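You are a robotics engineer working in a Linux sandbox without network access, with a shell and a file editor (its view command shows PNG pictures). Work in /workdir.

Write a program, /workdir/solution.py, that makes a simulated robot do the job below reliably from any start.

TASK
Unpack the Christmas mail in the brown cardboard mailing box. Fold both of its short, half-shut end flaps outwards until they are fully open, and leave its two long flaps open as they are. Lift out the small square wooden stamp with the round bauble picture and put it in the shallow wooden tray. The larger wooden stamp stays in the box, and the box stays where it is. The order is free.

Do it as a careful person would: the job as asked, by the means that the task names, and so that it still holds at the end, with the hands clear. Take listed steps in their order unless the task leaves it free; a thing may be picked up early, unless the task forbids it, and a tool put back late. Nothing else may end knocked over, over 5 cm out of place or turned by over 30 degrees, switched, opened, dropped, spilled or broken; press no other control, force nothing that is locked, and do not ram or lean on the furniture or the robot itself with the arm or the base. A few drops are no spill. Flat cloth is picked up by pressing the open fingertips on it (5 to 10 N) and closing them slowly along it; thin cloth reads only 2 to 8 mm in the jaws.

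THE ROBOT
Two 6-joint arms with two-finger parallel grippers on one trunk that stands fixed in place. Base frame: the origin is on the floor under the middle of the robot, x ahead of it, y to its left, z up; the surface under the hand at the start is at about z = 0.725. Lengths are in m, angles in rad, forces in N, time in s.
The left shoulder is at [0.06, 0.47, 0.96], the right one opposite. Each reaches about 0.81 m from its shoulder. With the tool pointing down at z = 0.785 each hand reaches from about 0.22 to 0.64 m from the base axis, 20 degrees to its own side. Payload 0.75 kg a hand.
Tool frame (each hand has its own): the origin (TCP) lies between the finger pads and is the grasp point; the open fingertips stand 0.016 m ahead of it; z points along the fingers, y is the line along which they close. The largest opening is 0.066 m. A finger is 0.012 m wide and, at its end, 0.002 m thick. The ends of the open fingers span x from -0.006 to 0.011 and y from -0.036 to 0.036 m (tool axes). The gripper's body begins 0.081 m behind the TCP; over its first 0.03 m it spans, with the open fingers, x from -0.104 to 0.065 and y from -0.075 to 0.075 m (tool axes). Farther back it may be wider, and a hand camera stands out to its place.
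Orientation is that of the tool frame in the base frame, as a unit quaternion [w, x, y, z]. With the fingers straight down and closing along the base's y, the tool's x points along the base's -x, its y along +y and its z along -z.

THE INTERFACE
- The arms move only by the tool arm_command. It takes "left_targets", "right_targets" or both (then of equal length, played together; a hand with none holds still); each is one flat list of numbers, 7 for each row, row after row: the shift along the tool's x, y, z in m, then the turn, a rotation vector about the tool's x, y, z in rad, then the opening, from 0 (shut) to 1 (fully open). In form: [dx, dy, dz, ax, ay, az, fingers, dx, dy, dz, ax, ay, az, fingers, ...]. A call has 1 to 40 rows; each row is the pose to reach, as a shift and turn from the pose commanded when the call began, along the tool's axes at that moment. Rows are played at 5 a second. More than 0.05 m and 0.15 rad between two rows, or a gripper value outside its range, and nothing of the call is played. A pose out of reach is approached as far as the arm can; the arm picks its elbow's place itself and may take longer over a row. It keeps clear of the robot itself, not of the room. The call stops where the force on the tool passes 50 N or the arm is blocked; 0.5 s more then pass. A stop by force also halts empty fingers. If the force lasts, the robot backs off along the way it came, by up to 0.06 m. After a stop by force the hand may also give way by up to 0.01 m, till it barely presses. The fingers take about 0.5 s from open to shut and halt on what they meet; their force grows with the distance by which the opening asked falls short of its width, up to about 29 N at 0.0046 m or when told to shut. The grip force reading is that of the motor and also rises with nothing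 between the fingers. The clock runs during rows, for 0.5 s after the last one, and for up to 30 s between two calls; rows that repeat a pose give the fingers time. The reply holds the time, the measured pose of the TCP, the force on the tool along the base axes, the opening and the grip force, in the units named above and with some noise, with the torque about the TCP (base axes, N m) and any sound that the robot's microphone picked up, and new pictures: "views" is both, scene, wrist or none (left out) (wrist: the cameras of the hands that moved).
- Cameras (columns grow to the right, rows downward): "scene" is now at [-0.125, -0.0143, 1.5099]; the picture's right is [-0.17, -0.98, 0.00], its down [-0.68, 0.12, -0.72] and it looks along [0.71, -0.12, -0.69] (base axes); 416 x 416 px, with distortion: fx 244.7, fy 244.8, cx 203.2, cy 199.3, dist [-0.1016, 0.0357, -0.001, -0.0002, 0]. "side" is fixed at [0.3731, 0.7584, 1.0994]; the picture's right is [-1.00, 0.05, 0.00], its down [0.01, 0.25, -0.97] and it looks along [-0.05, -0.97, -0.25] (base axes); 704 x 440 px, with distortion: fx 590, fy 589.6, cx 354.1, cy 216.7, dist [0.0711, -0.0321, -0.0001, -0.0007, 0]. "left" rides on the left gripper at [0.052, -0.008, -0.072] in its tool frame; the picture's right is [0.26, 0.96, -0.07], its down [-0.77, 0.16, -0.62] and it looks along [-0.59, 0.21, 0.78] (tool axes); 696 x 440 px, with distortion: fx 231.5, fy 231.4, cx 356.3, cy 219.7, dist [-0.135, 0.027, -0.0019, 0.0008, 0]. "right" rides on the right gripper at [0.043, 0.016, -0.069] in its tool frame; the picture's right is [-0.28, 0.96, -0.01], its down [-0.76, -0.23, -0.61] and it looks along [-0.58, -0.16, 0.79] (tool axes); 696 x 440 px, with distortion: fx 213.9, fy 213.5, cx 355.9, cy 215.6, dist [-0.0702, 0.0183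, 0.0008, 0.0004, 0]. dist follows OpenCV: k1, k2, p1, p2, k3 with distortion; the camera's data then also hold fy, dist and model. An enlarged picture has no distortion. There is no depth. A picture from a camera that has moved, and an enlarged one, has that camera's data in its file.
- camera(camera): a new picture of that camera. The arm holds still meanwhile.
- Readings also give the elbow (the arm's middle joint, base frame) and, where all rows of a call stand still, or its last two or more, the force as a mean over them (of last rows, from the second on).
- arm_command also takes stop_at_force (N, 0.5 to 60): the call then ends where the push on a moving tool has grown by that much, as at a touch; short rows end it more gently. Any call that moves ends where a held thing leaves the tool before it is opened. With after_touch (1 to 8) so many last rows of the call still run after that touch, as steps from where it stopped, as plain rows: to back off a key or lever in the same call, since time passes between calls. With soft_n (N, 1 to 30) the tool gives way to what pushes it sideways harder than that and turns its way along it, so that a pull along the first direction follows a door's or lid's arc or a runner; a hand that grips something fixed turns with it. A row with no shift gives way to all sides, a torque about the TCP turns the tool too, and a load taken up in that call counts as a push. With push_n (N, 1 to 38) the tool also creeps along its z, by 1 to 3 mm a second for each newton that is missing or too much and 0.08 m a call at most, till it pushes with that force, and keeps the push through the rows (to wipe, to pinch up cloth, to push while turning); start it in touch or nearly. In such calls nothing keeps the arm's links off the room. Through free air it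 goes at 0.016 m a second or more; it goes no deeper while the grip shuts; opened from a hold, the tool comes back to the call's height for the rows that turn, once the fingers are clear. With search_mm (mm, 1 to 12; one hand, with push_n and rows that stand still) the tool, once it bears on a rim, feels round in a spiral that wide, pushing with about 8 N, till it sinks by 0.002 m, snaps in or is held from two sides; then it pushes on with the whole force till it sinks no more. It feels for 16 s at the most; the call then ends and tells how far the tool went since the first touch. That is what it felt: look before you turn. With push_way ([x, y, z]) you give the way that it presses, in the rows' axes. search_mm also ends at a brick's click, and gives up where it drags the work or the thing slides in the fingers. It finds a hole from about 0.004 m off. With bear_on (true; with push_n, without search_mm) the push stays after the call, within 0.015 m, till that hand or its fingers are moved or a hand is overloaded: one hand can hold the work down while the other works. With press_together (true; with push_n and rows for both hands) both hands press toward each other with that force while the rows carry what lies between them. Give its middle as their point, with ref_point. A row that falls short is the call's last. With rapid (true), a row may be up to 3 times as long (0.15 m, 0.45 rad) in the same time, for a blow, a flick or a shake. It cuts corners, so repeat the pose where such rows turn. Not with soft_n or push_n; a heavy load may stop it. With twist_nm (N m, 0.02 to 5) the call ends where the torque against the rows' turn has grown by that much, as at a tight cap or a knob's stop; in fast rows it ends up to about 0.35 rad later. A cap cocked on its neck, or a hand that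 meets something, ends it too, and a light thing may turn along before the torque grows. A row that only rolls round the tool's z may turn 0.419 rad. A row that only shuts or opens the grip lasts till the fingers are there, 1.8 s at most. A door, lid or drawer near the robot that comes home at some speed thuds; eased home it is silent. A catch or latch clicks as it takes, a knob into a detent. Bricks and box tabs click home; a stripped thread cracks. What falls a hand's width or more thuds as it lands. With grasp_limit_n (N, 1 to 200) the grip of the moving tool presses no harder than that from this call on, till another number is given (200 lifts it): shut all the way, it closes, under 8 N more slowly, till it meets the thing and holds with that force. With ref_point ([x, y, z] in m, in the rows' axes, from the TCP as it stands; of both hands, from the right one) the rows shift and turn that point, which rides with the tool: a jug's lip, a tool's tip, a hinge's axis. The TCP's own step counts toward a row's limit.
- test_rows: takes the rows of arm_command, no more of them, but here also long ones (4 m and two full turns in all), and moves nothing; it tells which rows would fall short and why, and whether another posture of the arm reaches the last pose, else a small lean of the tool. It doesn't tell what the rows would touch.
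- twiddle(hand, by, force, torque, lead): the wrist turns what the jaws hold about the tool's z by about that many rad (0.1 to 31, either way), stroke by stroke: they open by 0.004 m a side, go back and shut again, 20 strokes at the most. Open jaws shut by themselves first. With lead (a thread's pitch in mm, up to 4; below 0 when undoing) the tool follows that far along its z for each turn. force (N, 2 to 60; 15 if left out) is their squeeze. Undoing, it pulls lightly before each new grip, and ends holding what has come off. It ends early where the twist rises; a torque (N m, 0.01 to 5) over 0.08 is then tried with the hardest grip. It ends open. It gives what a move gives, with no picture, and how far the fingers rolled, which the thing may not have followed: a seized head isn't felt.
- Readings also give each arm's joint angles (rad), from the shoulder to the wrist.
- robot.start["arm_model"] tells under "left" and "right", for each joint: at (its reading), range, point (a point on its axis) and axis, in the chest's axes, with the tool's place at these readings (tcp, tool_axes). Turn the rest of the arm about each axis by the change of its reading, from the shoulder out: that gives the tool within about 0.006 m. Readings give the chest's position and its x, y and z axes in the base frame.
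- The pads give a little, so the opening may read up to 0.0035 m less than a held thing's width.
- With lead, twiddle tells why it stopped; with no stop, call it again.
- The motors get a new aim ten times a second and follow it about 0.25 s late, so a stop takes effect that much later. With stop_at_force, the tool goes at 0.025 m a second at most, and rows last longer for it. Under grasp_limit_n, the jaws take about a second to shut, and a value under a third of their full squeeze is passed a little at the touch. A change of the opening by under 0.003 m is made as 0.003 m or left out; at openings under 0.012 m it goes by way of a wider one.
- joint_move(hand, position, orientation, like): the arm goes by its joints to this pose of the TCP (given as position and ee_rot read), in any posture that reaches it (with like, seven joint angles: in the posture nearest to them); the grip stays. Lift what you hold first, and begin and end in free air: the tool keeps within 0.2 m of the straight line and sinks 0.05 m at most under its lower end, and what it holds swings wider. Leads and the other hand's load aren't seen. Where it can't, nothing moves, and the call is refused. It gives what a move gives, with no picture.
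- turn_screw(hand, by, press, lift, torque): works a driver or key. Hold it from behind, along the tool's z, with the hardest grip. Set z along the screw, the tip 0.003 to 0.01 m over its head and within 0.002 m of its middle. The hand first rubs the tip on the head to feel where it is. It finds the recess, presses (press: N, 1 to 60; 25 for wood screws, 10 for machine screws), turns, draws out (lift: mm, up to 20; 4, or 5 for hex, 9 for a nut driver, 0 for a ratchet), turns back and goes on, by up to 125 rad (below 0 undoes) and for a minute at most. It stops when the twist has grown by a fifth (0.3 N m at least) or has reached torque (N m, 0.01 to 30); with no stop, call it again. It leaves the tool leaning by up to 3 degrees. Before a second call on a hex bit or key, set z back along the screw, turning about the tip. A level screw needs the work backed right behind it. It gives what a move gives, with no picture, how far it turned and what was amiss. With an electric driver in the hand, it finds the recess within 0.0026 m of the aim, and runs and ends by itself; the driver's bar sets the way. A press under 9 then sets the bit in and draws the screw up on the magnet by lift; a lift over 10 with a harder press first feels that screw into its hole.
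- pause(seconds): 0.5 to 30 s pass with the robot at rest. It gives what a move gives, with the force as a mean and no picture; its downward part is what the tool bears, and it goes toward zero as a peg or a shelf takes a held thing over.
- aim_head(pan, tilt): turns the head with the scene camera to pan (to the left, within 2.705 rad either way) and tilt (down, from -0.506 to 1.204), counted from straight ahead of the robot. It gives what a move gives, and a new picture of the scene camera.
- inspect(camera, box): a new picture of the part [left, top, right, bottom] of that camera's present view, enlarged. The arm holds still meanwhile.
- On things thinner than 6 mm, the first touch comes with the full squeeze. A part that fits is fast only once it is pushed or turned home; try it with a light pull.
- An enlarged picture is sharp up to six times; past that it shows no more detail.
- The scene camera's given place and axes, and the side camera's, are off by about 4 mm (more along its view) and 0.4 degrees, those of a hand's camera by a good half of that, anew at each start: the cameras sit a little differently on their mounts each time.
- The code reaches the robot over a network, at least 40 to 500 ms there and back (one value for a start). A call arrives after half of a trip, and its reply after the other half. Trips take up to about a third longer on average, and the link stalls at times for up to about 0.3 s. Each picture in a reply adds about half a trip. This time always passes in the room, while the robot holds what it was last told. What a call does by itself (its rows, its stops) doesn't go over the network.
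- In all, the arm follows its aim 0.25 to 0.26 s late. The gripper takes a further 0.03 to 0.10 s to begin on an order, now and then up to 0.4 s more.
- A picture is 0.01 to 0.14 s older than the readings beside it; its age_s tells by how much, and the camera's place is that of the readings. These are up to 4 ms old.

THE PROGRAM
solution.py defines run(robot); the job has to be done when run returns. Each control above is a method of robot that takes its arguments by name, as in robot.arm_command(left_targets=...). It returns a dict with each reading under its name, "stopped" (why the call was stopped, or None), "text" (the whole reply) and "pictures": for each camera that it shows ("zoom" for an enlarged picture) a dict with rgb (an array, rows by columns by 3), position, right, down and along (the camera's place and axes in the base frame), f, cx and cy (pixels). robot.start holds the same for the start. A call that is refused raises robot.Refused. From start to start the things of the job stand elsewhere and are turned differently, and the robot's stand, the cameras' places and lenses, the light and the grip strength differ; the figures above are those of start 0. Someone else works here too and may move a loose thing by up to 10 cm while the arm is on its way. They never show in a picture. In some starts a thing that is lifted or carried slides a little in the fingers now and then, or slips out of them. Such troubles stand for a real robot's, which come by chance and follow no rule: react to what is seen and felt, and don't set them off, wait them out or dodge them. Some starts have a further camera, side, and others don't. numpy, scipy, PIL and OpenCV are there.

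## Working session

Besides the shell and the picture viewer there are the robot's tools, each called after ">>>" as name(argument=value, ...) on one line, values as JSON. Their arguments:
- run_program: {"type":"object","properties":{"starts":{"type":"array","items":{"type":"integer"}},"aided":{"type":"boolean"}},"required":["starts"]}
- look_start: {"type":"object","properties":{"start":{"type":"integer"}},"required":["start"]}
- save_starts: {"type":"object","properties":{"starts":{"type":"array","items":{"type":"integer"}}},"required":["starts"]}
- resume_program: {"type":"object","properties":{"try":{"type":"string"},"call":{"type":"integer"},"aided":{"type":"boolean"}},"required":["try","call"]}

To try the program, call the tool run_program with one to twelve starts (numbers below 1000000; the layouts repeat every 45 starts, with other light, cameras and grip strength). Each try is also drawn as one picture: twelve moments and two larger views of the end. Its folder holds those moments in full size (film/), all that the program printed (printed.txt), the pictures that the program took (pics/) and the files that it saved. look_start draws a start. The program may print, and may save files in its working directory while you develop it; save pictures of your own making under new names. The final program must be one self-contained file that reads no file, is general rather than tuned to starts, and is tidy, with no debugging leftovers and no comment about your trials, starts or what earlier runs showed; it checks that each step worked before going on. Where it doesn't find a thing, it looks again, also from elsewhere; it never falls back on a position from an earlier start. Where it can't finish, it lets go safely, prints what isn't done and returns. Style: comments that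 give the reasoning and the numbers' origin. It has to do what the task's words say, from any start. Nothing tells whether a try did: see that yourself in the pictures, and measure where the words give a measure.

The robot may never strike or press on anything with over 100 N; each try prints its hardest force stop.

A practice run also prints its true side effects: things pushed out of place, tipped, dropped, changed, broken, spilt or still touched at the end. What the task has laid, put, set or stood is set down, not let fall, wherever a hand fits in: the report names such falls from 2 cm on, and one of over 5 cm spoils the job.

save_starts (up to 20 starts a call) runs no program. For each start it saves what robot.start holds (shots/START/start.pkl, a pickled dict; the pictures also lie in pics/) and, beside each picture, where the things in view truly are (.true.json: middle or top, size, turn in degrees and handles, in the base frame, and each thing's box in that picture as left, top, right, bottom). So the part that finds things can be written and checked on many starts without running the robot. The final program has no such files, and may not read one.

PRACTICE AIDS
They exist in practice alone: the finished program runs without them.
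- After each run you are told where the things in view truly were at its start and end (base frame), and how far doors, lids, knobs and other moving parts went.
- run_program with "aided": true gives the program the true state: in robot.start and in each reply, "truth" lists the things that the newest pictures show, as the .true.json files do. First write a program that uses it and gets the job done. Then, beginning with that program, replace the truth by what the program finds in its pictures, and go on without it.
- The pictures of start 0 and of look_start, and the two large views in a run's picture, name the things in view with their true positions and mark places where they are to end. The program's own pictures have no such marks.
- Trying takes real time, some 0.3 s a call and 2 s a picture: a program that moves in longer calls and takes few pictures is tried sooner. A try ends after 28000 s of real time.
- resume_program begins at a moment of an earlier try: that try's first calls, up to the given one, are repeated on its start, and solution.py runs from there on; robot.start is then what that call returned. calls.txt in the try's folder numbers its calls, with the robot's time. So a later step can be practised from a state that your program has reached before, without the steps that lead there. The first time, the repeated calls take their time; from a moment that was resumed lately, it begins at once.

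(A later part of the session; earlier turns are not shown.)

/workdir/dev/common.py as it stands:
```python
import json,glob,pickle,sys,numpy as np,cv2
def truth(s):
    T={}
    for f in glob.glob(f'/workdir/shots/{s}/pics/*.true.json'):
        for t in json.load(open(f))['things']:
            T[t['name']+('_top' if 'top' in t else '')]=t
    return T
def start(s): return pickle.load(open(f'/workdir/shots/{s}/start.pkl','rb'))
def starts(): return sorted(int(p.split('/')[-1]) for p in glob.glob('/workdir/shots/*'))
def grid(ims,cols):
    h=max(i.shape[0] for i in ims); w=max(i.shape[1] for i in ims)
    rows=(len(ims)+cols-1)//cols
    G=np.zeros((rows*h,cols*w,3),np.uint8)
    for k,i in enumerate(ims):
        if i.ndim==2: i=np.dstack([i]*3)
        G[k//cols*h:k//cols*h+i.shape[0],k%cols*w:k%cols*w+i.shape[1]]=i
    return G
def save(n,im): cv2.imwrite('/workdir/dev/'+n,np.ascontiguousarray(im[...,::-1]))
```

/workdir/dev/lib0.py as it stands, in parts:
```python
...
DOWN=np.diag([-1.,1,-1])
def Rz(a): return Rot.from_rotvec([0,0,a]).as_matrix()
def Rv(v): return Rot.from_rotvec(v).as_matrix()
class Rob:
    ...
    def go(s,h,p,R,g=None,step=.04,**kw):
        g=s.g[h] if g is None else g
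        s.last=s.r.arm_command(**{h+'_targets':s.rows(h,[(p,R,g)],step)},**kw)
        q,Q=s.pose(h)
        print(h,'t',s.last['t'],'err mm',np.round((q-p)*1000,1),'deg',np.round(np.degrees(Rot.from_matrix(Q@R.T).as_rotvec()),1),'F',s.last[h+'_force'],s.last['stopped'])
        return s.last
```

View /workdir/dev/v.png

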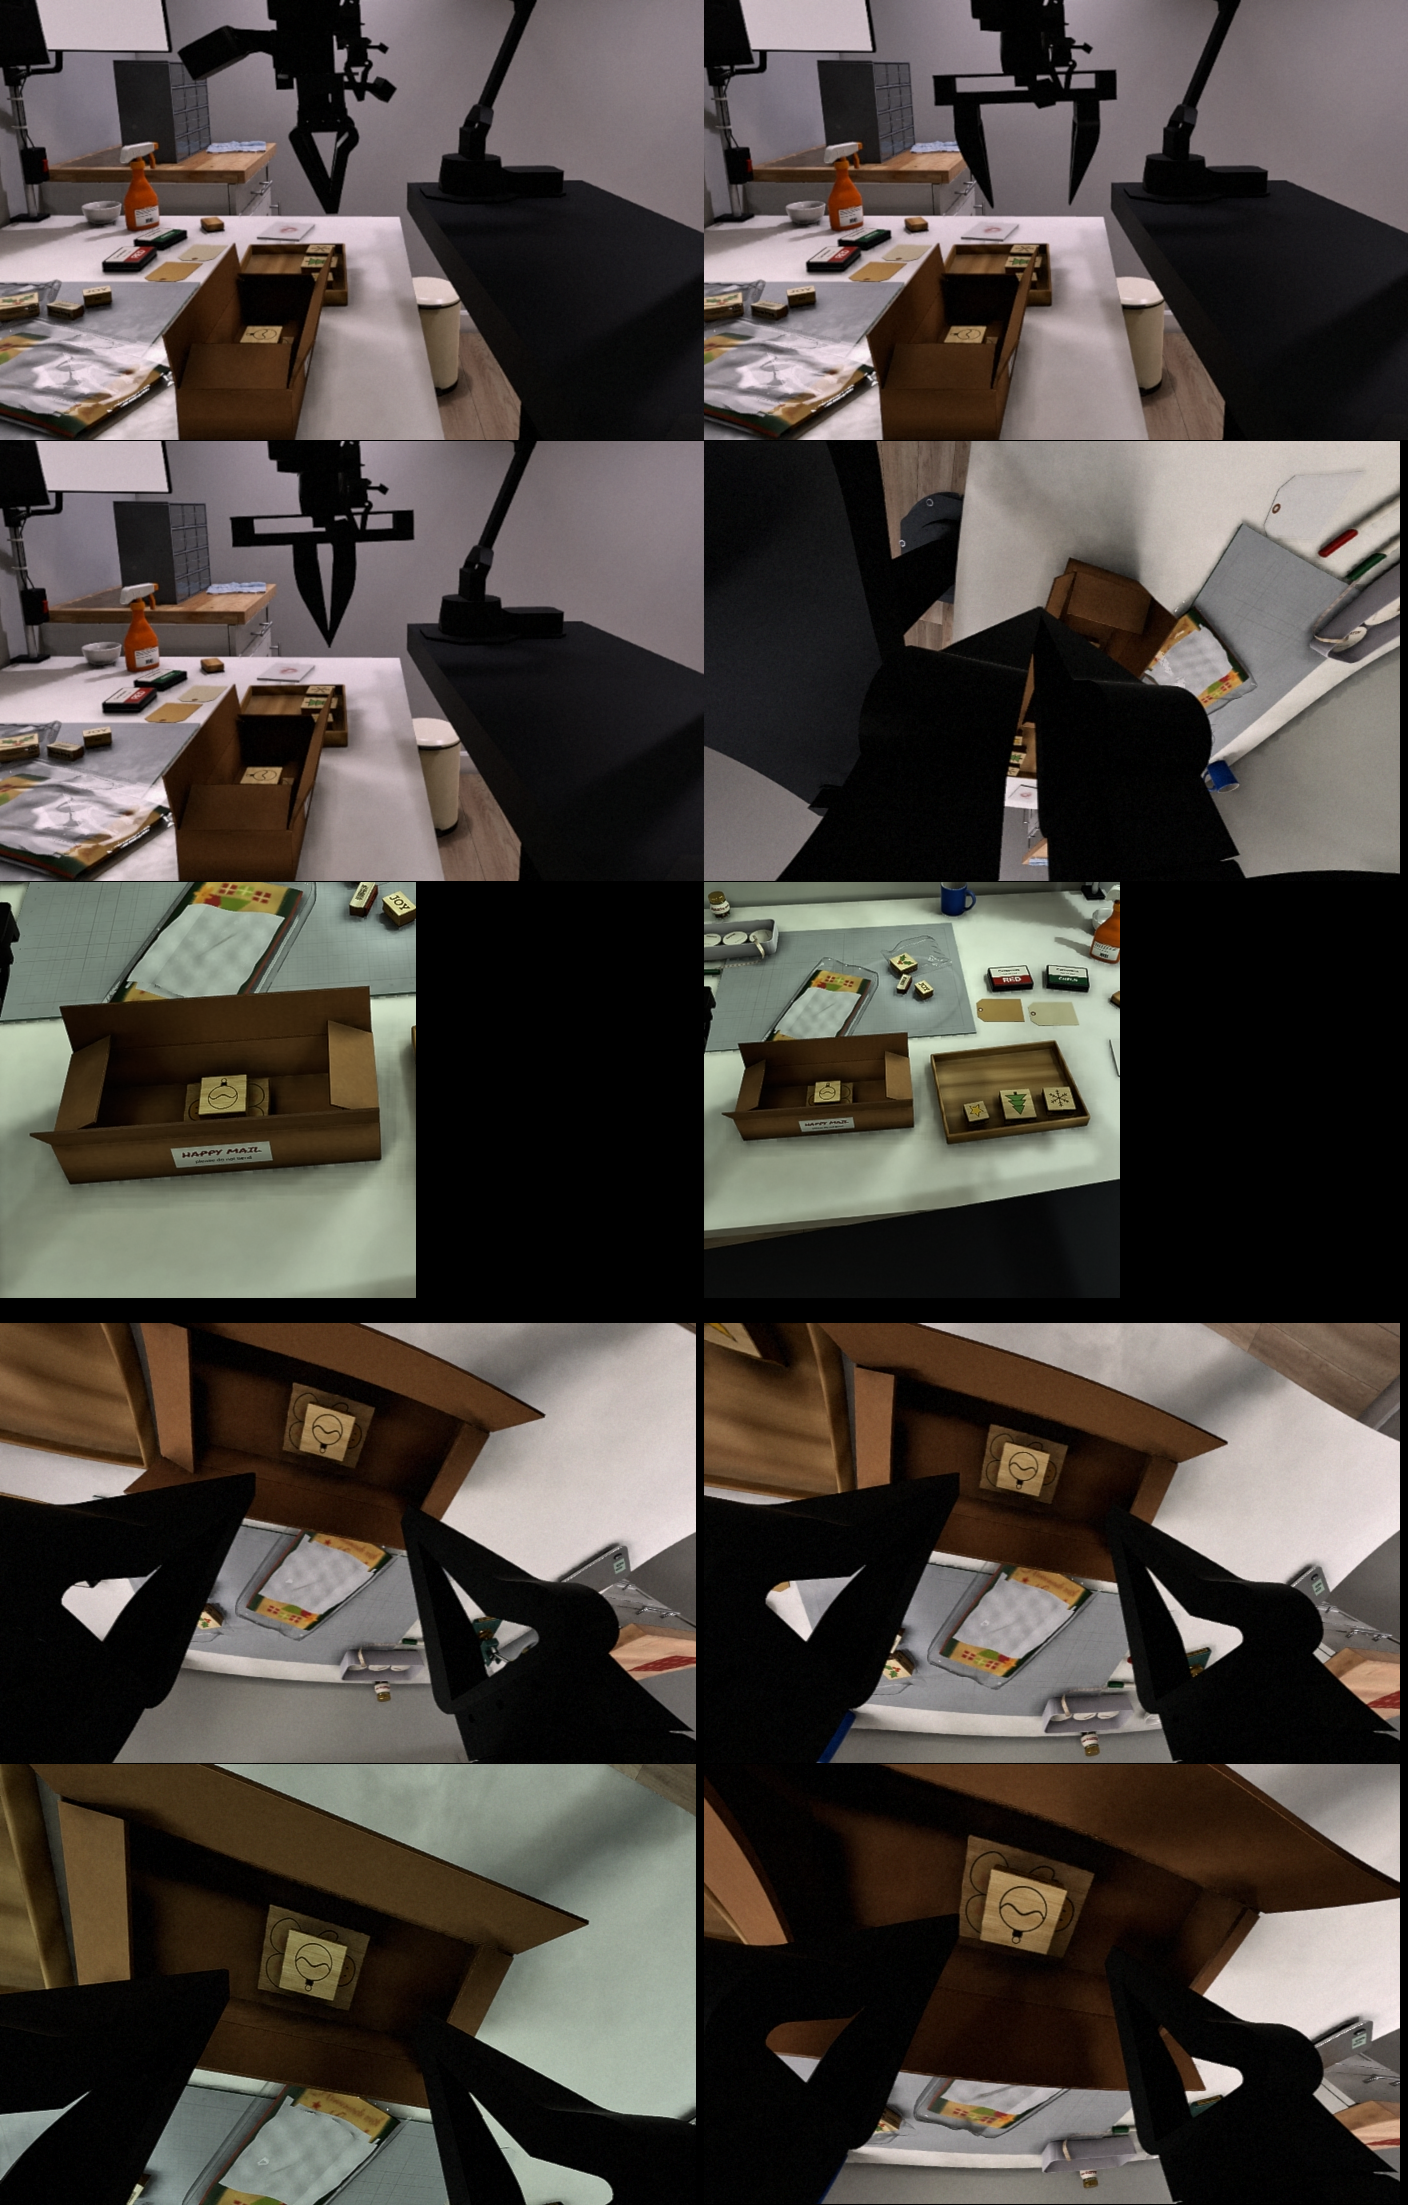

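View /workdir/runs/004_start0/film.png

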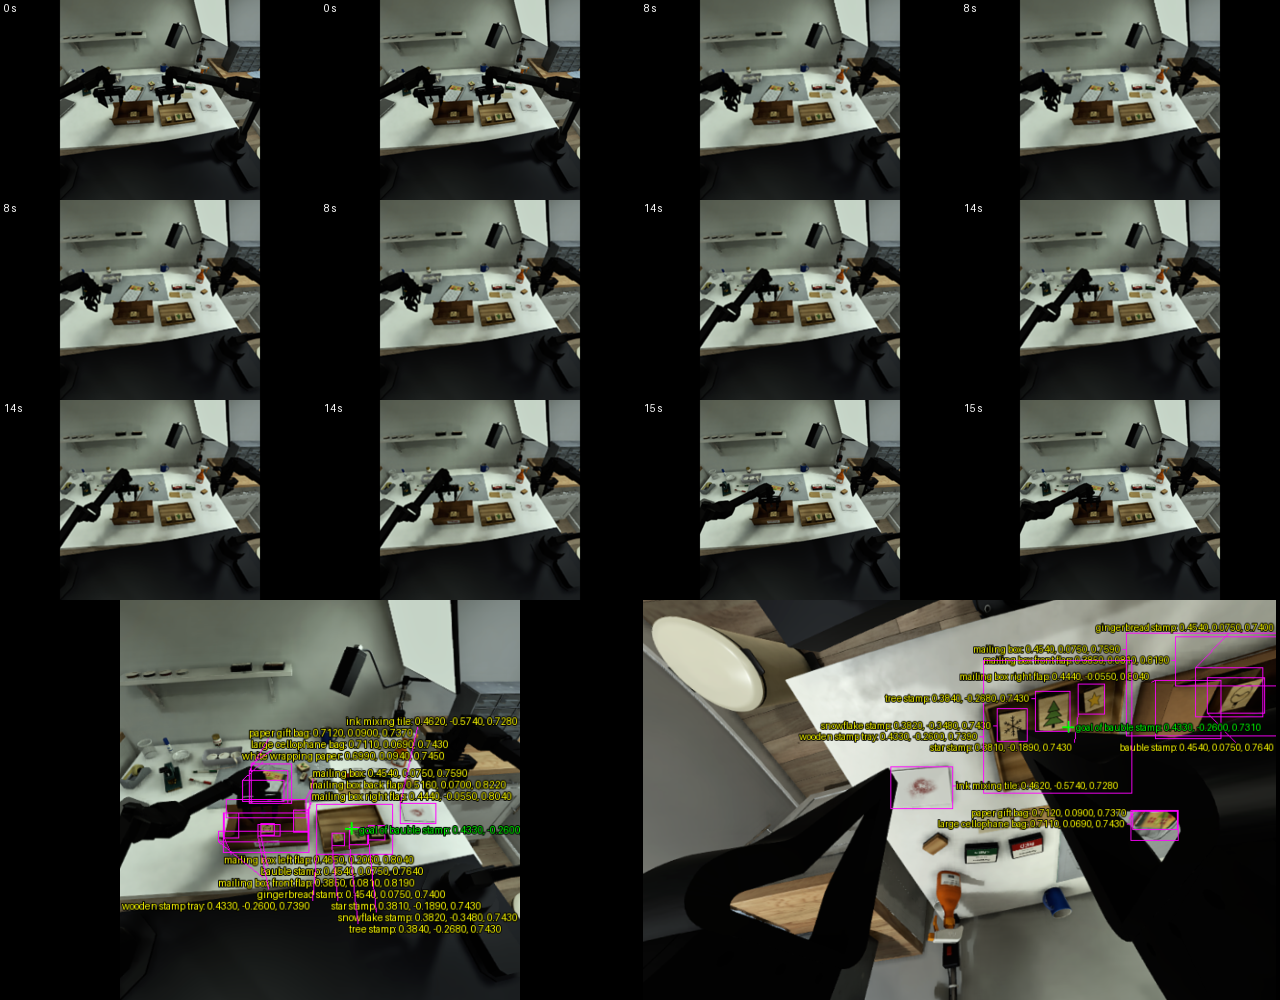

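```bash
cd /workdir && cat dev/lib0.py > solution.py; cat >> solution.py <<'E'
def run(robot):
    r=Rob(robot)
    T={t['name']:t for t in robot.start['truth']}
    r.go('right',[.3,-.45,1.05],DOWN)
    r.go('left',[.47,.09,.93],DOWN)
    for i in range(3):
        r.last=robot.pause(seconds=.5); print(r.last['left_position'],r.last['left_joint angles'])
    for ax in (2,0):
      for d in [.004]*5+[-.004]*8+[.004]*5:
        row=[0.]*6+[1.]; row[ax]=d
        p0=np.array(r.last['left_position'])
        r.last=robot.arm_command(left_targets=row); print(ax,d,np.round((r.last['left_position']-p0)*1000,1),r.last['left_force'])
    b=T['mailing box']; c=np.array(b['centre']); yaw=np.radians(b['yaw']+90)
    B=Rz(yaw); L=b['size'][0]
    def rep():
        t={t['name']:t for t in robot.camera(camera='scene')['truth']}
        print('   ',[t.get('mailing box %s flap'%k,{}).get('now') for k in('left','right','front','back')],t['mailing box']['centre'],t['mailing box']['yaw'],t['mailing box']['tilt'])
    for name,sg,tilt in(('left',1,.35),('right',-1,.8)):
        piv=np.array(T['mailing box %s flap'%name]['pivot']); l=.165*L
        out=B[:,1]*sg; up=np.array([0,0,1.])
        R=B@Rv([0,-.1,0])@Rv([sg*tilt,0,0])@DOWN
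        tip=np.array([0.002,-sg*.033,.016])
        def at(u,w): return piv+out*u+up*w-R@tip
        r.go('left',at(-l-.025,.13),R)
        r.go('left',at(-l-.025,.05),R)
        r.go('left',at(-l-.02,.0),R,step=.01)
        r.go('left',at(-l-.02,.0),R,step=.01); rep()
        robot.camera(camera='left')
        for a in (0,20,40,60,80,95,105,112,118,124):
            a=np.radians(a); q=.75*l
            r.go('left',at(-q*np.cos(a),q*np.sin(a)),R,step=.005); rep()
        robot.camera(camera='left');robot.camera(camera='side')
        r.go('left',at(-.015,q),R,step=.01); rep()
        r.go('left',at(-.015,.13),R,step=.02); rep()
        robot.pause(seconds=10); rep()
E
```

```text
(no output)
```

>>> run_program(starts=[0], aided=true)

```text
start 0: the program ran to its end; ended at 102 s after 109 calls; force stops 0; side effects: mail box was pushed out of place; picture: runs/005_start0/film.png
truly, at the start (base frame, m): mailing box left flap middle [0.465, 0.206, 0.804], turned to 30.0 degrees (shut 0.0, open 112.0); mailing box right flap middle [0.444, -0.055, 0.804], turned to 30.0 degrees (shut 0.0, open 106.0); bauble stamp middle [0.454, 0.075, 0.764], turned -95.0 degrees; wooden stamp tray top [0.433, -0.26, 0.731], turned 89.0 degrees; mailing box front flap middle [0.385, 0.081, 0.819], turned to 116.0 degrees (shut 0.0, open 116.0); star stamp middle [0.381, -0.189, 0.743], turned 94.0 degrees; tree stamp middle [0.384, -0.268, 0.743], turned 85.0 degrees; mailing box back flap middle [0.516, 0.07, 0.822], turned to 99.0 degrees (shut 0.0, open 99.0); wooden stamp tray middle [0.433, -0.26, 0.739], turned 89.0 degrees; snowflake stamp middle [0.382, -0.348, 0.743], turned 82.0 degrees; mailing box middle [0.454, 0.075, 0.759], turned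 -95.0 degrees; gingerbread stamp middle [0.454, 0.075, 0.74], turned -95.0 degrees
truly, at the end (base frame, m): mailing box left flap middle [0.474, 0.309, 0.81], turned to 131.6 degrees (shut 0.0, open 112.0); mailing box right flap middle [0.439, -0.037, 0.798], turned to 164.3 degrees (shut 0.0, open 106.0); bauble stamp middle [0.456, 0.13, 0.764], turned -95.0 degrees; wooden stamp tray top [0.433, -0.26, 0.731], turned 89.0 degrees; star stamp middle [0.381, -0.189, 0.743], turned 94.0 degrees; mailing box back flap middle [0.518, 0.134, 0.822], turned to 99.0 degrees (shut 0.0, open 99.0); mailing box front flap middle [0.388, 0.147, 0.819], turned to 116.1 degrees (shut 0.0, open 116.0); gingerbread stamp middle [0.456, 0.13, 0.74], turned -95.0 degrees; wooden stamp tray middle [0.433, -0.26, 0.739], turned 89.0 degrees; tree stamp middle [0.384, -0.268, 0.743], turned 85.0 degrees; mailing box middle [0.457, 0.14, 0.759], turned -96.0 degrees; snowflake stamp middle [0.382, -0.348, 0.743], turned 82.0 degrees; white wrapping paper middle [0.699, 0.094, 0.745]; large cellophane bag middle [0.711, 0.069, 0.743]; joy stamp middle [0.738, -0.151, 0.742], turned -156.0 degrees; ink mixing tile middle [0.462, -0.574, 0.728], turned -104.0 degrees
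truly, parts that move: mailing box left flap turns from 0 (shut) to 112 (open) degrees: 30 at the start, 30 to 131.6 on the way, 131.6 at the end; mailing box right flap turns from 0 (shut) to 106 (open) degrees: 30 at the start, 29.9 to 164.3 on the way, 164.3 at the end; mailing box front flap turns from 0 (shut) to 116 (open) degrees: 116 at the start, 116 to 116.1 on the way, 116.1 at the end; mailing box back flap turns from 0 (shut) to 99 (open) degrees: 99 at the start, 99 to 99 on the way, 99 at the end
8 13. ] deg [-0.8 -0.9 -0.1] F [-12.0, 10.2, 0.2] None
    [131.6, 29.9, 116.0, 99.0] [0.454, 0.076, 0.759] -94.0 0
left t 55.7 err mm [ -0.8   0.5 -17.9] deg [1.1 1.6 0.6] F [0.1, -0.5, -7.2] None
    [131.6, 29.9, 116.0, 99.0] [0.454, 0.076, 0.759] -94.0 0
    [131.6, 29.9, 116.0, 99.0] [0.454, 0.076, 0.759] -94.0 0
left t 68.7 err mm [-2.4  4.4 20.2] deg [-0.1 -1.5 -0.6] F [-13.4, 13.0, -0.5] None
left t 69.9 err mm [ 3.6 -6.   7.5] deg [-0.9 -0.4 -0. ] F [2.5, -2.2, 4.4] None
left t 71.7 err mm [ 0.5 -1.2 -1.4] deg [-0.2 -0.   0.2] F [2.2, -0.7, 4.2] None
left t 72.4 err mm [-1.5 -0.1 -4.3] deg [-0.1  0.2  0.1] F [2.4, -2.1, 3.0] None
    [131.6, 29.9, 116.0, 99.0] [0.454, 0.076, 0.759] -94.0 0
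left t 74.5 err mm [-0.6  2.  -0. ] deg [ 0.2  0.2 -0.1] F [-14.7, 14.3, 3.5] None
    [131.6, 29.9, 116.0, 99.0] [0.454, 0.076, 0.759] -94.0 0
left t 75.8 err mm [-0.5  0.8 -7.4] deg [ 0.7  0.6 -0. ] F [-2.1, 3.7, 0.6] None
    [131.6, 29.9, 116.0, 99.0] [0.454, 0.076, 0.759] -94.0 0
left t 77.4 err mm [ -2.1   2.4 -13.2] deg [ 0.7  0.7 -0.1] F [4.1, -2.7, -4.4] None
    [131.6, 30.1, 116.0, 99.0] [0.454, 0.076, 0.759] -94.0 0
left t 79.2 err mm [-0.1  0.5 -4.4] deg [0.2 0.1 0.3] F [-2.4, 2.8, -5.8] None
    [131.6, 59.4, 116.0, 99.0] [0.454, 0.076, 0.759] -94.0 0
left t 80.7 err mm [ 2.2 -2.1 18.7] deg [-0.9 -1.1 -0. ] F [-13.0, 12.9, -0.7] None
    [131.6, 83.8, 116.0, 99.0] [0.454, 0.076, 0.759] -94.0 0
left t 82.3 err mm [ 1.1 -2.1 14.5] deg [-1.4 -0.8 -0.1] F [-14.2, 16.3, 5.5] None
    [131.6, 90.3, 116.0, 99.0] [0.454, 0.076, 0.759] -94.0 0
left t 83.7 err mm [ 1.5 -3.9 14.2] deg [-1.5 -0.5  0.5] F [-11.1, 12.4, 9.0] None
    [131.6, 100.4, 116.1, 99.0] [0.454, 0.076, 0.759] -94.0 0
left t 85.2 err mm [ -3.    2.9 -17.8] deg [ 1.7  0.5 -0.6] F [-2.7, 2.7, 3.9] None
    [131.6, 160.6, 116.1, 99.0] [0.455, 0.122, 0.759] -95.0 0
left t 86.6 err mm [ -1.    3.6 -11.3] deg [ 1.1  0.8 -0.1] F [-13.5, 14.7, 0.9] None
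    [131.6, 161.4, 116.1, 99.0] [0.455, 0.123, 0.759] -95.0 0
left t 87.8 err mm [1.  0.3 2.8] deg [-0.2 -0.2  0.1] F [-15.6, 17.8, 1.1] None
    [131.6, 161.4, 116.1, 99.0] [0.455, 0.123, 0.759] -95.0 0
left t 89.4 err mm [ -3.8  -0.4 -21. ] deg [ 1.   1.2 -0.3] F [17.4, -18.8, -5.6] None
    [131.6, 164.3, 116.1, 99.0] [0.457, 0.14, 0.759] -96.0 0
left t 91.3 err mm [-1.5  1.6 -3.6] deg [0.1 0.5 0.2] F [-0.7, -0.6, -7.7] None
    [131.6, 164.3, 116.1, 99.0] [0.457, 0.14, 0.759] -96.0 0
    [131.6, 164.3, 116.1, 99.0] [0.457, 0.14, 0.759] -96.0 0
```

```bash
cd /workdir; head -78 runs/005_start0/printed.txt; ls runs/005_start0/pics | grep -v -e scene -e json; cd dev; python3 -c "
from common import *
fs=sorted(f for f in glob.glob('../runs/005_start0/pics/*.png') if 'scene' not in f and '000_' not in f)
save('v.png',grid([cv2.imread(f)[...,::-1] for f in fs],2))"
```

```text
right t 2.2 err mm [ 2.5  2.8 -1.2] deg [0.6 0.5 0.2] F [12.2, 0.9, 4.0] None
left t 3.9 err mm [-1.1  0.1  3.1] deg [ 0.1  0.1 -0.1] F [-3.9, 3.2, 1.3] None
[0.4696, 0.0894, 0.9329] [0.749, 0.813, 0.0, 0.724, 0.002, 1.602, 0.745]
[0.4696, 0.0894, 0.9329] [0.749, 0.813, 0.0, 0.724, 0.002, 1.602, 0.745]
[0.4696, 0.0894, 0.9329] [0.749, 0.813, 0.0, 0.724, 0.002, 1.602, 0.745]
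2 0.004 [ 0.9 -0.7 -1.3] [3.9, -4.2, 5.6]
2 0.004 [-0.7  0.6 -7. ] [6.8, -7.1, 5.2]
2 0.004 [ 0.9 -0.7 -1.1] [3.9, -4.8, 5.2]
2 0.004 [-0.5  0.3 -5. ] [4.7, -4.5, 5.9]
2 0.004 [ 0.4  0.  -4.1] [4.2, -4.8, 5.5]
2 -0.004 [-1.   0.5 -0.3] [-18.3, 17.3, -5.2]
2 -0.004 [-0.5  0.7  3.1] [-18.1, 16.0, -4.9]
2 -0.004 [ 0.3 -0.4  4.5] [-17.0, 13.6, -4.2]
2 -0.004 [-0.1  0.3  3.6] [-17.1, 15.6, -5.5]
2 -0.004 [ 0.2 -0.5  6.1] [-19.2, 17.4, -5.7]
2 -0.004 [-0.1  0.1  4. ] [-19.6, 17.5, -5.0]
2 -0.004 [0.1 0.1 5.2] [-20.3, 19.2, -6.4]
2 -0.004 [-0.1  0.5  3.9] [-21.0, 19.0, -5.1]
2 0.004 [ 0.8 -1.2 -0.7] [4.0, -3.3, 5.7]
2 0.004 [-0.5  0.6 -7.1] [7.1, -6.1, 5.3]
2 0.004 [ 0.2  0.1 -5.5] [7.3, -7.9, 4.7]
2 0.004 [ 0.2 -0.4 -2.6] [6.0, -6.2, 4.4]
2 0.004 [-0.4  0.2 -5.3] [-1.4, 1.1, 2.4]
0 0.004 [-2.3  2.4 -9.7] [16.4, -14.2, 3.1]
0 0.004 [-4.9  0.2 -8.5] [22.5, -20.0, 1.3]
0 0.004 [-3.7  0.1  0.5] [21.7, -20.3, 1.8]
0 0.004 [-3.9 -0.2  1.1] [21.1, -20.0, 1.6]
0 0.004 [-4.3 -0.4 -1.1] [20.6, -20.6, 1.2]
0 -0.004 [ 0.9 -0.8  3. ] [-4.7, 4.6, -6.8]
0 -0.004 [ 5.1 -0.4  9.8] [-13.6, 12.9, -5.1]
0 -0.004 [ 4.4 -0.8  6.1] [-18.3, 17.2, -4.2]
0 -0.004 [ 3.9  0.1 -0.1] [-19.5, 17.8, -5.0]
0 -0.004 [3.8 0.3 0.5] [-21.0, 17.6, -4.6]
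0 -0.004 [ 3.6  0.  -0.6] [-20.6, 18.1, -5.2]
0 -0.004 [ 4.7 -0.6  0.4] [-21.3, 19.3, -4.6]
0 -0.004 [ 3.9 -0.1 -0.2] [-14.0, 12.6, -2.8]
0 0.004 [-2.1  2.  -9.5] [16.3, -15.1, 3.9]
0 0.004 [ -4.3   0.9 -10.8] [25.1, -21.2, 1.9]
0 0.004 [-3.7 -0.3  0.4] [24.3, -20.1, 0.9]
0 0.004 [-4.  -0.3  0.6] [23.2, -20.3, 1.3]
0 0.004 [-4.   0.3  0.3] [22.6, -20.6, 1.2]
left t 35.8 err mm [-0.8 -2.4  2.3] deg [-1.  -0.2  0.5] F [16.4, -14.4, 0.2] None
left t 37.0 err mm [ 0.1 -0.3 19.3] deg [-1.  -1.3 -0.5] F [0.7, -1.3, 5.3] None
left t 38.9 err mm [ 0.6  0.2 -0.3] deg [0.3 0.1 0.1] F [1.3, -2.2, 4.8] None
left t 39.7 err mm [-0.1  0.4 -4.1] deg [ 0.1 -0.  -0.1] F [4.9, -4.6, 2.2] None
    [30.0, 30.0, 116.0, 99.0] [0.454, 0.075, 0.759] -95.0 0
left t 41.8 err mm [ -4.3   1.6 -14.5] deg [1.2 1.4 0.2] F [15.1, -13.5, -5.0] None
    [30.0, 30.0, 116.0, 99.0] [0.454, 0.075, 0.759] -95.0 0
left t 43.7 err mm [-0.1  0.3 -0.2] deg [-0.1 -0.  -0.1] F [14.9, -13.0, -5.7] None
    [40.7, 30.0, 116.0, 99.0] [0.454, 0.075, 0.759] -95.0 0
left t 44.9 err mm [ 0.5 -0.6 -0.2] deg [-0.4 -0.2 -0. ] F [13.6, -11.2, -6.0] None
    [52.6, 30.0, 116.0, 99.0] [0.454, 0.075, 0.759] -95.0 0
left t 46.2 err mm [-0.1 -0.7 -0. ] deg [ 0.  -0.1  0. ] F [13.6, -11.6, -5.4] None
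    [68.3, 30.0, 116.0, 99.0] [0.454, 0.075, 0.759] -95.0 0
left t 47.4 err mm [0.2 0.2 1. ] deg [ 0.2  0.3 -0. ] F [13.6, -12.4, -4.5] None
    [89.5, 30.0, 116.0, 99.0] [0.454, 0.076, 0.759] -94.0 0
left t 48.4 err mm [-0.9  0.  -0.1] deg [0.  0.3 0.2] F [14.1, -11.6, -4.2] None
    [103.6, 30.0, 116.0, 99.0] [0.454, 0.076, 0.759] -94.0 0
left t 49.5 err mm [ 0.3 -0.2  0.5] deg [0.  0.3 0.2] F [15.6, -11.7, -4.0] None
    [112.6, 30.0, 116.0, 99.0] [0.454, 0.076, 0.759] -94.0 0
left t 50.6 err mm [0.5 1.2 0. ] deg [ 0.  -0.2 -0.1] F [14.8, -9.9, -3.5] None
    [121.6, 29.9, 116.0, 99.0] [0.454, 0.076, 0.759] -94.0 0
left t 51.4 err mm [ 0.6 -0.6  1. ] deg [ 0.  -0.5 -0.2] F [13.9, -10.7, -4.2] None
    [124.3, 29.9, 116.0, 99.0] [0.454, 0.076, 0.759] -94.0 0
left t 52.5 err mm [ 0.2 -0.1  0.2] deg [ 0.  -0.2 -0.1] F [14.0, -11.3, -4.0] None
    [131.2, 29.9, 116.0, 99.0] [0.454, 0.076, 0.759] -94.0 0
left t 54.3 err mm [ 0.9  1.8 13. ] deg [-0.8 -0.9 -0.1] F [-12.0, 10.2, 0.2] None
    [131.6, 29.9, 116.0, 99.0] [0.454, 0.076, 0.759] -94.0 0
left t 55.7 err mm [ -0.8   0.5 -17.9] deg [1.1 1.6 0.6] F [0.1, -0.5, -7.2] None
    [131.6, 29.9, 116.0, 99.0] [0.454, 0.076, 0.759] -94.0 0
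    [131.6, 29.9, 116.0, 99.0] [0.454, 0.076, 0.759] -94.0 0
left t 68.7 err mm [-2.4  4.4 20.2] deg [-0.1 -1.5 -0.6] F [-13.4, 13.0, -0.5] None
left t 69.9 err mm [ 3.6 -6.   7.5] deg [-0.9 -0.4 -0. ] F [2.5, -2.2, 4.4] None
left t 71.7 err mm [ 0.5 -1.2 -1.4] deg [-0.2 -0.   0.2] F [2.2, -0.7, 4.2] None
left t 72.4 err mm [-1.5 -0.1 -4.3] deg [-0.1  0.2  0.1] F [2.4, -2.1, 3.0] None
    [131.6, 29.9, 116.0, 99.0] [0.454, 0.076, 0.759] -94.0 0
left t 74.5 err mm [-0.6  2.  -0. ] deg [ 0.2  0.2 -0.1] F [-14.7, 14.3, 3.5] None
    [131.6, 29.9, 116.0, 99.0] [0.454, 0.076, 0.759] -94.0 0
000_left.png
000_right.png
000_side.png
054_left.png
075_left.png
076_side.png
090_left.png
111_left.png
112_side.png
```

View /workdir/dev/v.png

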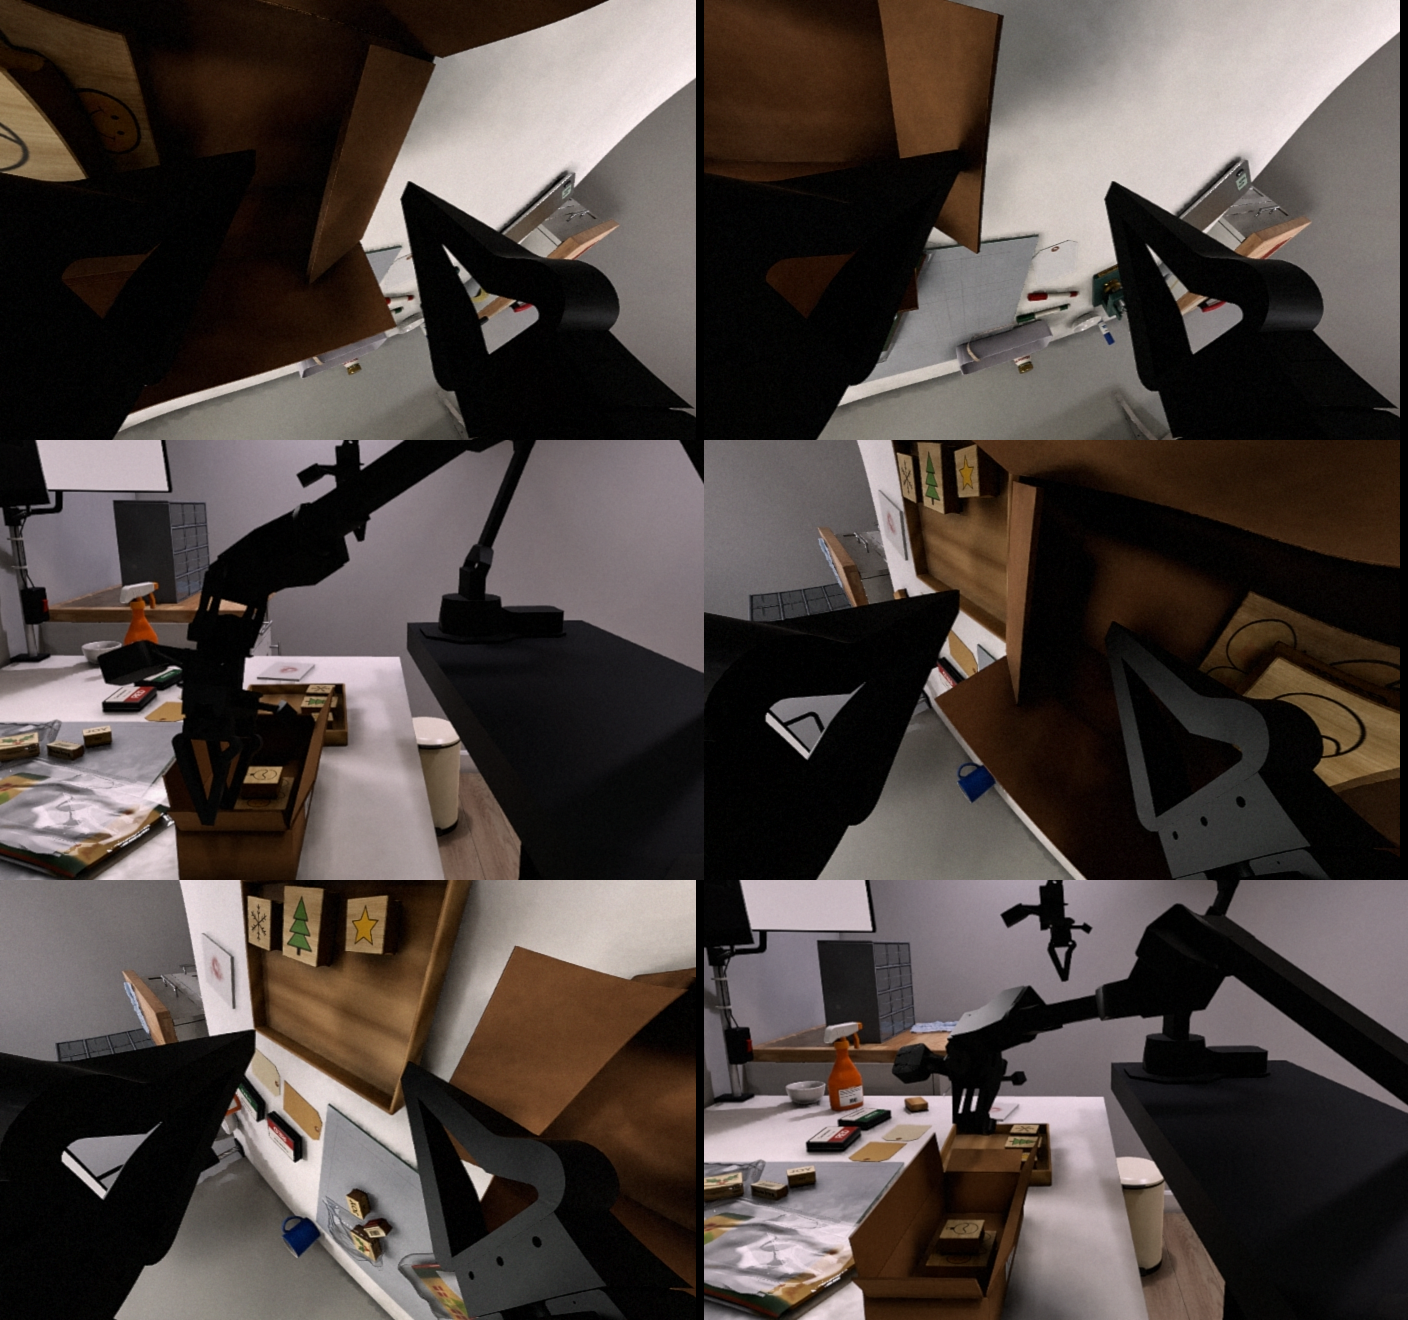

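```bash
cd /workdir && cat > dev/kin.py <<'E'
class Kin:
    def __init__(s,start,h):
        m=start['arm_model'][h]; k=[0,1,3,4,5,6]
        s.at=np.array(m['at'])[k]; s.lim=np.array(m['range'])[k]
        o=np.array([0,0,start['chest position'][2]])
        s.pt=np.array(m['point'])[k]+o; s.ax=np.array(m['axis'])[k]; s.ax/=np.linalg.norm(s.ax,axis=1)[:,None]
        s.tcp=np.array(m['tcp'])+o; s.R=Rot.from_matrix(np.array(m['tool_axes']).T).as_matrix()
    def fk(s,q,jac=False):
        R=np.eye(3); t=np.zeros(3); A=[];P=[]
        for a,p,d in zip(s.ax,s.pt,q-s.at):
            A.append(R@a);P.append(R@p+t)
            Q=cv2.Rodrigues(a*d)[0]
            t=t+R@(p-Q@p); R=R@Q
        p=R@s.tcp+t
        if jac:
            A=np.array(A); return p,R@s.R,np.vstack([np.cross(A,p-np.array(P)).T,A.T])
        return p,R@s.R
    def ik(s,p,R,q):
        q=q.copy()
        for i in range(40):
            a,A,J=s.fk(q,True)
            e=np.r_[p-a,Rot.from_matrix(R@A.T).as_rotvec()]
            if np.abs(e).max()<1e-6: break
            d=np.linalg.solve(J.T@J+1e-7*np.eye(6),J.T@e)
            q+=d*min(1,.3/np.abs(d).max())
        return q
E
cat dev/lib0.py dev/kin.py > solution.py; cat >> solution.py <<'E'
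def run(robot):
    T={t['name']:t for t in robot.start['truth']}
    log=[]; pics=[]
    cmd={h:(np.array(robot.start[h+'_position']),DOWN.copy()) for h in('left','right')}
    def go(h,p,R,step=.03,pic=False,g=1):
        p0,R0=cmd[h]; p=np.array(p); rv=Rot.from_matrix(R0.T@R).as_rotvec()
        k=max(1,int(np.ceil(max(np.linalg.norm(p-p0)/step,np.linalg.norm(rv)/step*.25))))
        rows=[float(x) for i in list(range(1,k+1))+[k] for x in(*(R0.T@(p-p0)*i/k),*(rv*i/k),g)]
        o=robot.arm_command(**{h+'_targets':rows}); cmd[h]=(p,R)
        if o['stopped'] or 'short' in o['text']: print(o['text'])
        log.append((h,p,R,o))
        if pic: pics.append((h,o,robot.camera(camera=h)))
    rng=np.random.default_rng(0)
    go('right',[.3,-.5,1.08],DOWN); go('left',[.3,.5,1.08],DOWN)
    o=robot.aim_head(pan=0.,tilt=.87); pics.append(('scene',o,o))
    c=o['pictures']['scene']
    def px(p):
        d=np.array(p)-c['position']; return np.array([d@c['right'],d@c['down']])/(d@c['along'])*c['f']+[c['cx'],c['cy']]
    for n in('mailing box','wooden stamp tray'):
        u,v=px(T[n]['centre']); w=c['f']*.27
        pics.append(('zoom',o,robot.inspect(camera='scene',box=[int(u-w),int(v-w),int(u+w),int(v+w)])))
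    b=np.array(T['mailing box']['centre']); t=np.array(T['wooden stamp tray']['centre'])
    for h,c0,sh in(('left',b,np.array([.06,.47,.96])),('right',t,np.array([.06,-.47,.96]))):
        for i in range(9 if h=='left' else 4):
            while True:
                p=c0+[rng.uniform(-.08,0),rng.uniform(-.15,.15)*(1 if h=='left' else .4),rng.uniform(.17,.24)]
                R=Rv([rng.uniform(-.7,.4)*(1 if h=='left' else -.3),0,0])@Rv([0,rng.uniform(-.15,.05),0])@DOWN
                if np.linalg.norm(p-R[:,2]*.2-sh)<.592: break
            go(h,p,R,pic=True)
            for j in range(3):
                while True:
                    p2=p+rng.uniform(-1,1,3)*rng.choice([.004,.02])
                    if np.linalg.norm(p2-R[:,2]*.2-sh)<.595: break
                go(h,p2,R,step=.006); p=p2
        go(h,[.3,sh[1],1.08],DOWN)
    pickle.dump((robot.start,log,pics),open('out.pkl','wb'))
E
```

```text
(no output)
```

>>> run_program(starts=[0,4,30], aided=true)

```text
start 0: the program ran to its end; ended at 98 s after 72 calls; force stops 0; side effects: none; picture: runs/006_start0/film.png
truly, at the start (base frame, m): mailing box left flap middle [0.465, 0.206, 0.804], turned to 30.0 degrees (shut 0.0, open 112.0); mailing box right flap middle [0.444, -0.055, 0.804], turned to 30.0 degrees (shut 0.0, open 106.0); bauble stamp middle [0.454, 0.075, 0.764], turned -95.0 degrees; wooden stamp tray top [0.433, -0.26, 0.731], turned 89.0 degrees; mailing box front flap middle [0.385, 0.081, 0.819], turned to 116.0 degrees (shut 0.0, open 116.0); star stamp middle [0.381, -0.189, 0.743], turned 94.0 degrees; tree stamp middle [0.384, -0.268, 0.743], turned 85.0 degrees; mailing box back flap middle [0.516, 0.07, 0.822], turned to 99.0 degrees (shut 0.0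, open 99.0); wooden stamp tray middle [0.433, -0.26, 0.739], turned 89.0 degrees; snowflake stamp middle [0.382, -0.348, 0.743], turned 82.0 degrees; mailing box middle [0.454, 0.075, 0.759], turned -95.0 degrees; gingerbread stamp middle [0.454, 0.075, 0.74], turned -95.0 degrees
truly, at the end (base frame, m): mailing box left flap middle [0.465, 0.206, 0.804], turned to 30.0 degrees (shut 0.0, open 112.0); mailing box right flap middle [0.444, -0.055, 0.804], turned to 30.0 degrees (shut 0.0, open 106.0); bauble stamp middle [0.454, 0.075, 0.764], turned -95.0 degrees; wooden stamp tray top [0.433, -0.26, 0.731], turned 89.0 degrees; snowflake stamp middle [0.382, -0.348, 0.743], turned 82.0 degrees; tree stamp middle [0.384, -0.268, 0.743], turned 85.0 degrees; ink mixing tile middle [0.462, -0.574, 0.728], turned -104.0 degrees; wooden stamp tray middle [0.433, -0.26, 0.739], turned 89.0 degrees; star stamp middle [0.381, -0.189, 0.743], turned 94.0 degrees
truly, parts that move: mailing box left flap turns from 0 (shut) to 112 (open) degrees: 30 at the start, 30 to 30 on the way, 30 at the end; mailing box right flap turns from 0 (shut) to 106 (open) degrees: 30 at the start, 30 to 30 on the way, 30 at the end; mailing box front flap turns from 0 (shut) to 116 (open) degrees: 116 at the start, 116 to 116 on the way, 116 at the end; mailing box back flap turns from 0 (shut) to 99 (open) degrees: 99 at the start, 99 to 99 on the way, 99 at the end

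start 4: the program ran to its end; ended at 97 s after 72 calls; force stops 0; side effects: none; picture: runs/006_start4/film.png
truly, at the start (base frame, m): mailing box left flap middle [0.562, 0.273, 0.894], turned to 30.0 degrees (shut 0.0, open 112.0); mailing box right flap middle [0.526, -0.036, 0.894], turned to 30.0 degrees (shut 0.0, open 106.0); bauble stamp middle [0.544, 0.119, 0.843], turned -97.0 degrees; wooden stamp tray top [0.443, -0.217, 0.808], turned -8.0 degrees; snowflake stamp middle [0.346, -0.153, 0.821], turned -14.0 degrees; mailing box front flap middle [0.462, 0.128, 0.912], turned to 116.0 degrees (shut 0.0, open 116.0); tree stamp middle [0.44, -0.166, 0.821], turned -12.0 degrees; wooden stamp tray middle [0.443, -0.217, 0.817], turned -8.0 degrees; star stamp middle [0.534, -0.174, 0.821], turned -3.0 degrees; mailing box middle [0.544, 0.119, 0.842], turned -97.0 degrees; gingerbread stamp middle [0.544, 0.119, 0.818], turned -97.0 degrees; mailing box back flap middle [0.616, 0.11, 0.915], turned to 99.0 degrees (shut 0.0, open 99.0)
truly, at the end (base frame, m): mailing box left flap middle [0.562, 0.273, 0.894], turned to 30.0 degrees (shut 0.0, open 112.0); mailing box right flap middle [0.526, -0.036, 0.894], turned to 30.0 degrees (shut 0.0, open 106.0); bauble stamp middle [0.544, 0.119, 0.843], turned -97.0 degrees; wooden stamp tray top [0.443, -0.217, 0.808], turned -8.0 degrees; wooden stamp tray middle [0.443, -0.217, 0.817], turned -8.0 degrees; mailing box front flap middle [0.462, 0.128, 0.912], turned to 116.0 degrees (shut 0.0, open 116.0); snowflake stamp middle [0.346, -0.153, 0.821], turned -14.0 degrees; ink mixing tile middle [0.577, -0.621, 0.805], turned -46.0 degrees; tree stamp middle [0.44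, -0.166, 0.821], turned -12.0 degrees
truly, parts that move: mailing box left flap turns from 0 (shut) to 112 (open) degrees: 30 at the start, 30 to 30 on the way, 30 at the end; mailing box right flap turns from 0 (shut) to 106 (open) degrees: 30 at the start, 30 to 30 on the way, 30 at the end; mailing box front flap turns from 0 (shut) to 116 (open) degrees: 116 at the start, 116 to 116 on the way, 116 at the end; mailing box back flap turns from 0 (shut) to 99 (open) degrees: 99 at the start, 99 to 99 on the way, 99 at the end

start 30: the program ran to its end; ended at 97 s after 72 calls; force stops 0; side effects: none; picture: runs/006_start30/film.png
truly, at the start (base frame, m): mailing box left flap middle [0.544, 0.184, 0.786], turned to 30.0 degrees (shut 0.0, open 112.0); mailing box right flap middle [0.535, -0.059, 0.786], turned to 30.0 degrees (shut 0.0, open 106.0); bauble stamp middle [0.54, 0.062, 0.746], turned -92.0 degrees; wooden stamp tray top [0.437, -0.258, 0.718], turned -55.0 degrees; snowflake stamp middle [0.418, -0.151, 0.728], turned -62.0 degrees; tree stamp middle [0.469, -0.225, 0.728], turned -60.0 degrees; wooden stamp tray middle [0.437, -0.258, 0.725], turned -55.0 degrees; mailing box front flap middle [0.475, 0.065, 0.8], turned to 116.0 degrees (shut 0.0, open 116.0); star stamp middle [0.523, -0.296, 0.728], turned -51.0 degrees; mailing box back flap middle [0.597, 0.06, 0.802], turned to 99.0 degrees (shut 0.0, open 99.0); mailing box middle [0.54, 0.062, 0.744], turned -92.0 degrees; gingerbread stamp middle [0.54, 0.062, 0.726], turned -92.0 degrees; postal scale tare button middle [0.652, 0.705, 0.73], slid to -0.0 (shut 0.0, open 0.002); brown chipboard tag middle [0.675, -0.357, 0.713], turned -75.0 degrees
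truly, at the end (base frame, m): mailing box left flap middle [0.544, 0.184, 0.786], turned to 30.0 degrees (shut 0.0, open 112.0); mailing box right flap middle [0.535, -0.059, 0.786], turned to 30.0 degrees (shut 0.0, open 106.0); bauble stamp middle [0.54, 0.062, 0.746], turned -92.0 degrees; wooden stamp tray top [0.437, -0.258, 0.718], turned -55.0 degrees; wooden stamp tray middle [0.437, -0.258, 0.725], turned -55.0 degrees; ink mixing tile middle [0.515, -0.592, 0.715], turned -87.0 degrees; star stamp middle [0.523, -0.296, 0.728], turned -51.0 degrees
truly, parts that move: mailing box left flap turns from 0 (shut) to 112 (open) degrees: 30 at the start, 30 to 30 on the way, 30 at the end; mailing box right flap turns from 0 (shut) to 106 (open) degrees: 30 at the start, 30 to 30 on the way, 30 at the end; mailing box front flap turns from 0 (shut) to 116 (open) degrees: 116 at the start, 116 to 116 on the way, 116 at the end; mailing box back flap turns from 0 (shut) to 99 (open) degrees: 99 at the start, 99 to 99 on the way, 99 at the end; postal scale tare button slides from 0 (shut) to 2 (open) mm: -0 at the start, -0 to -0 on the way, -0 at the end
```

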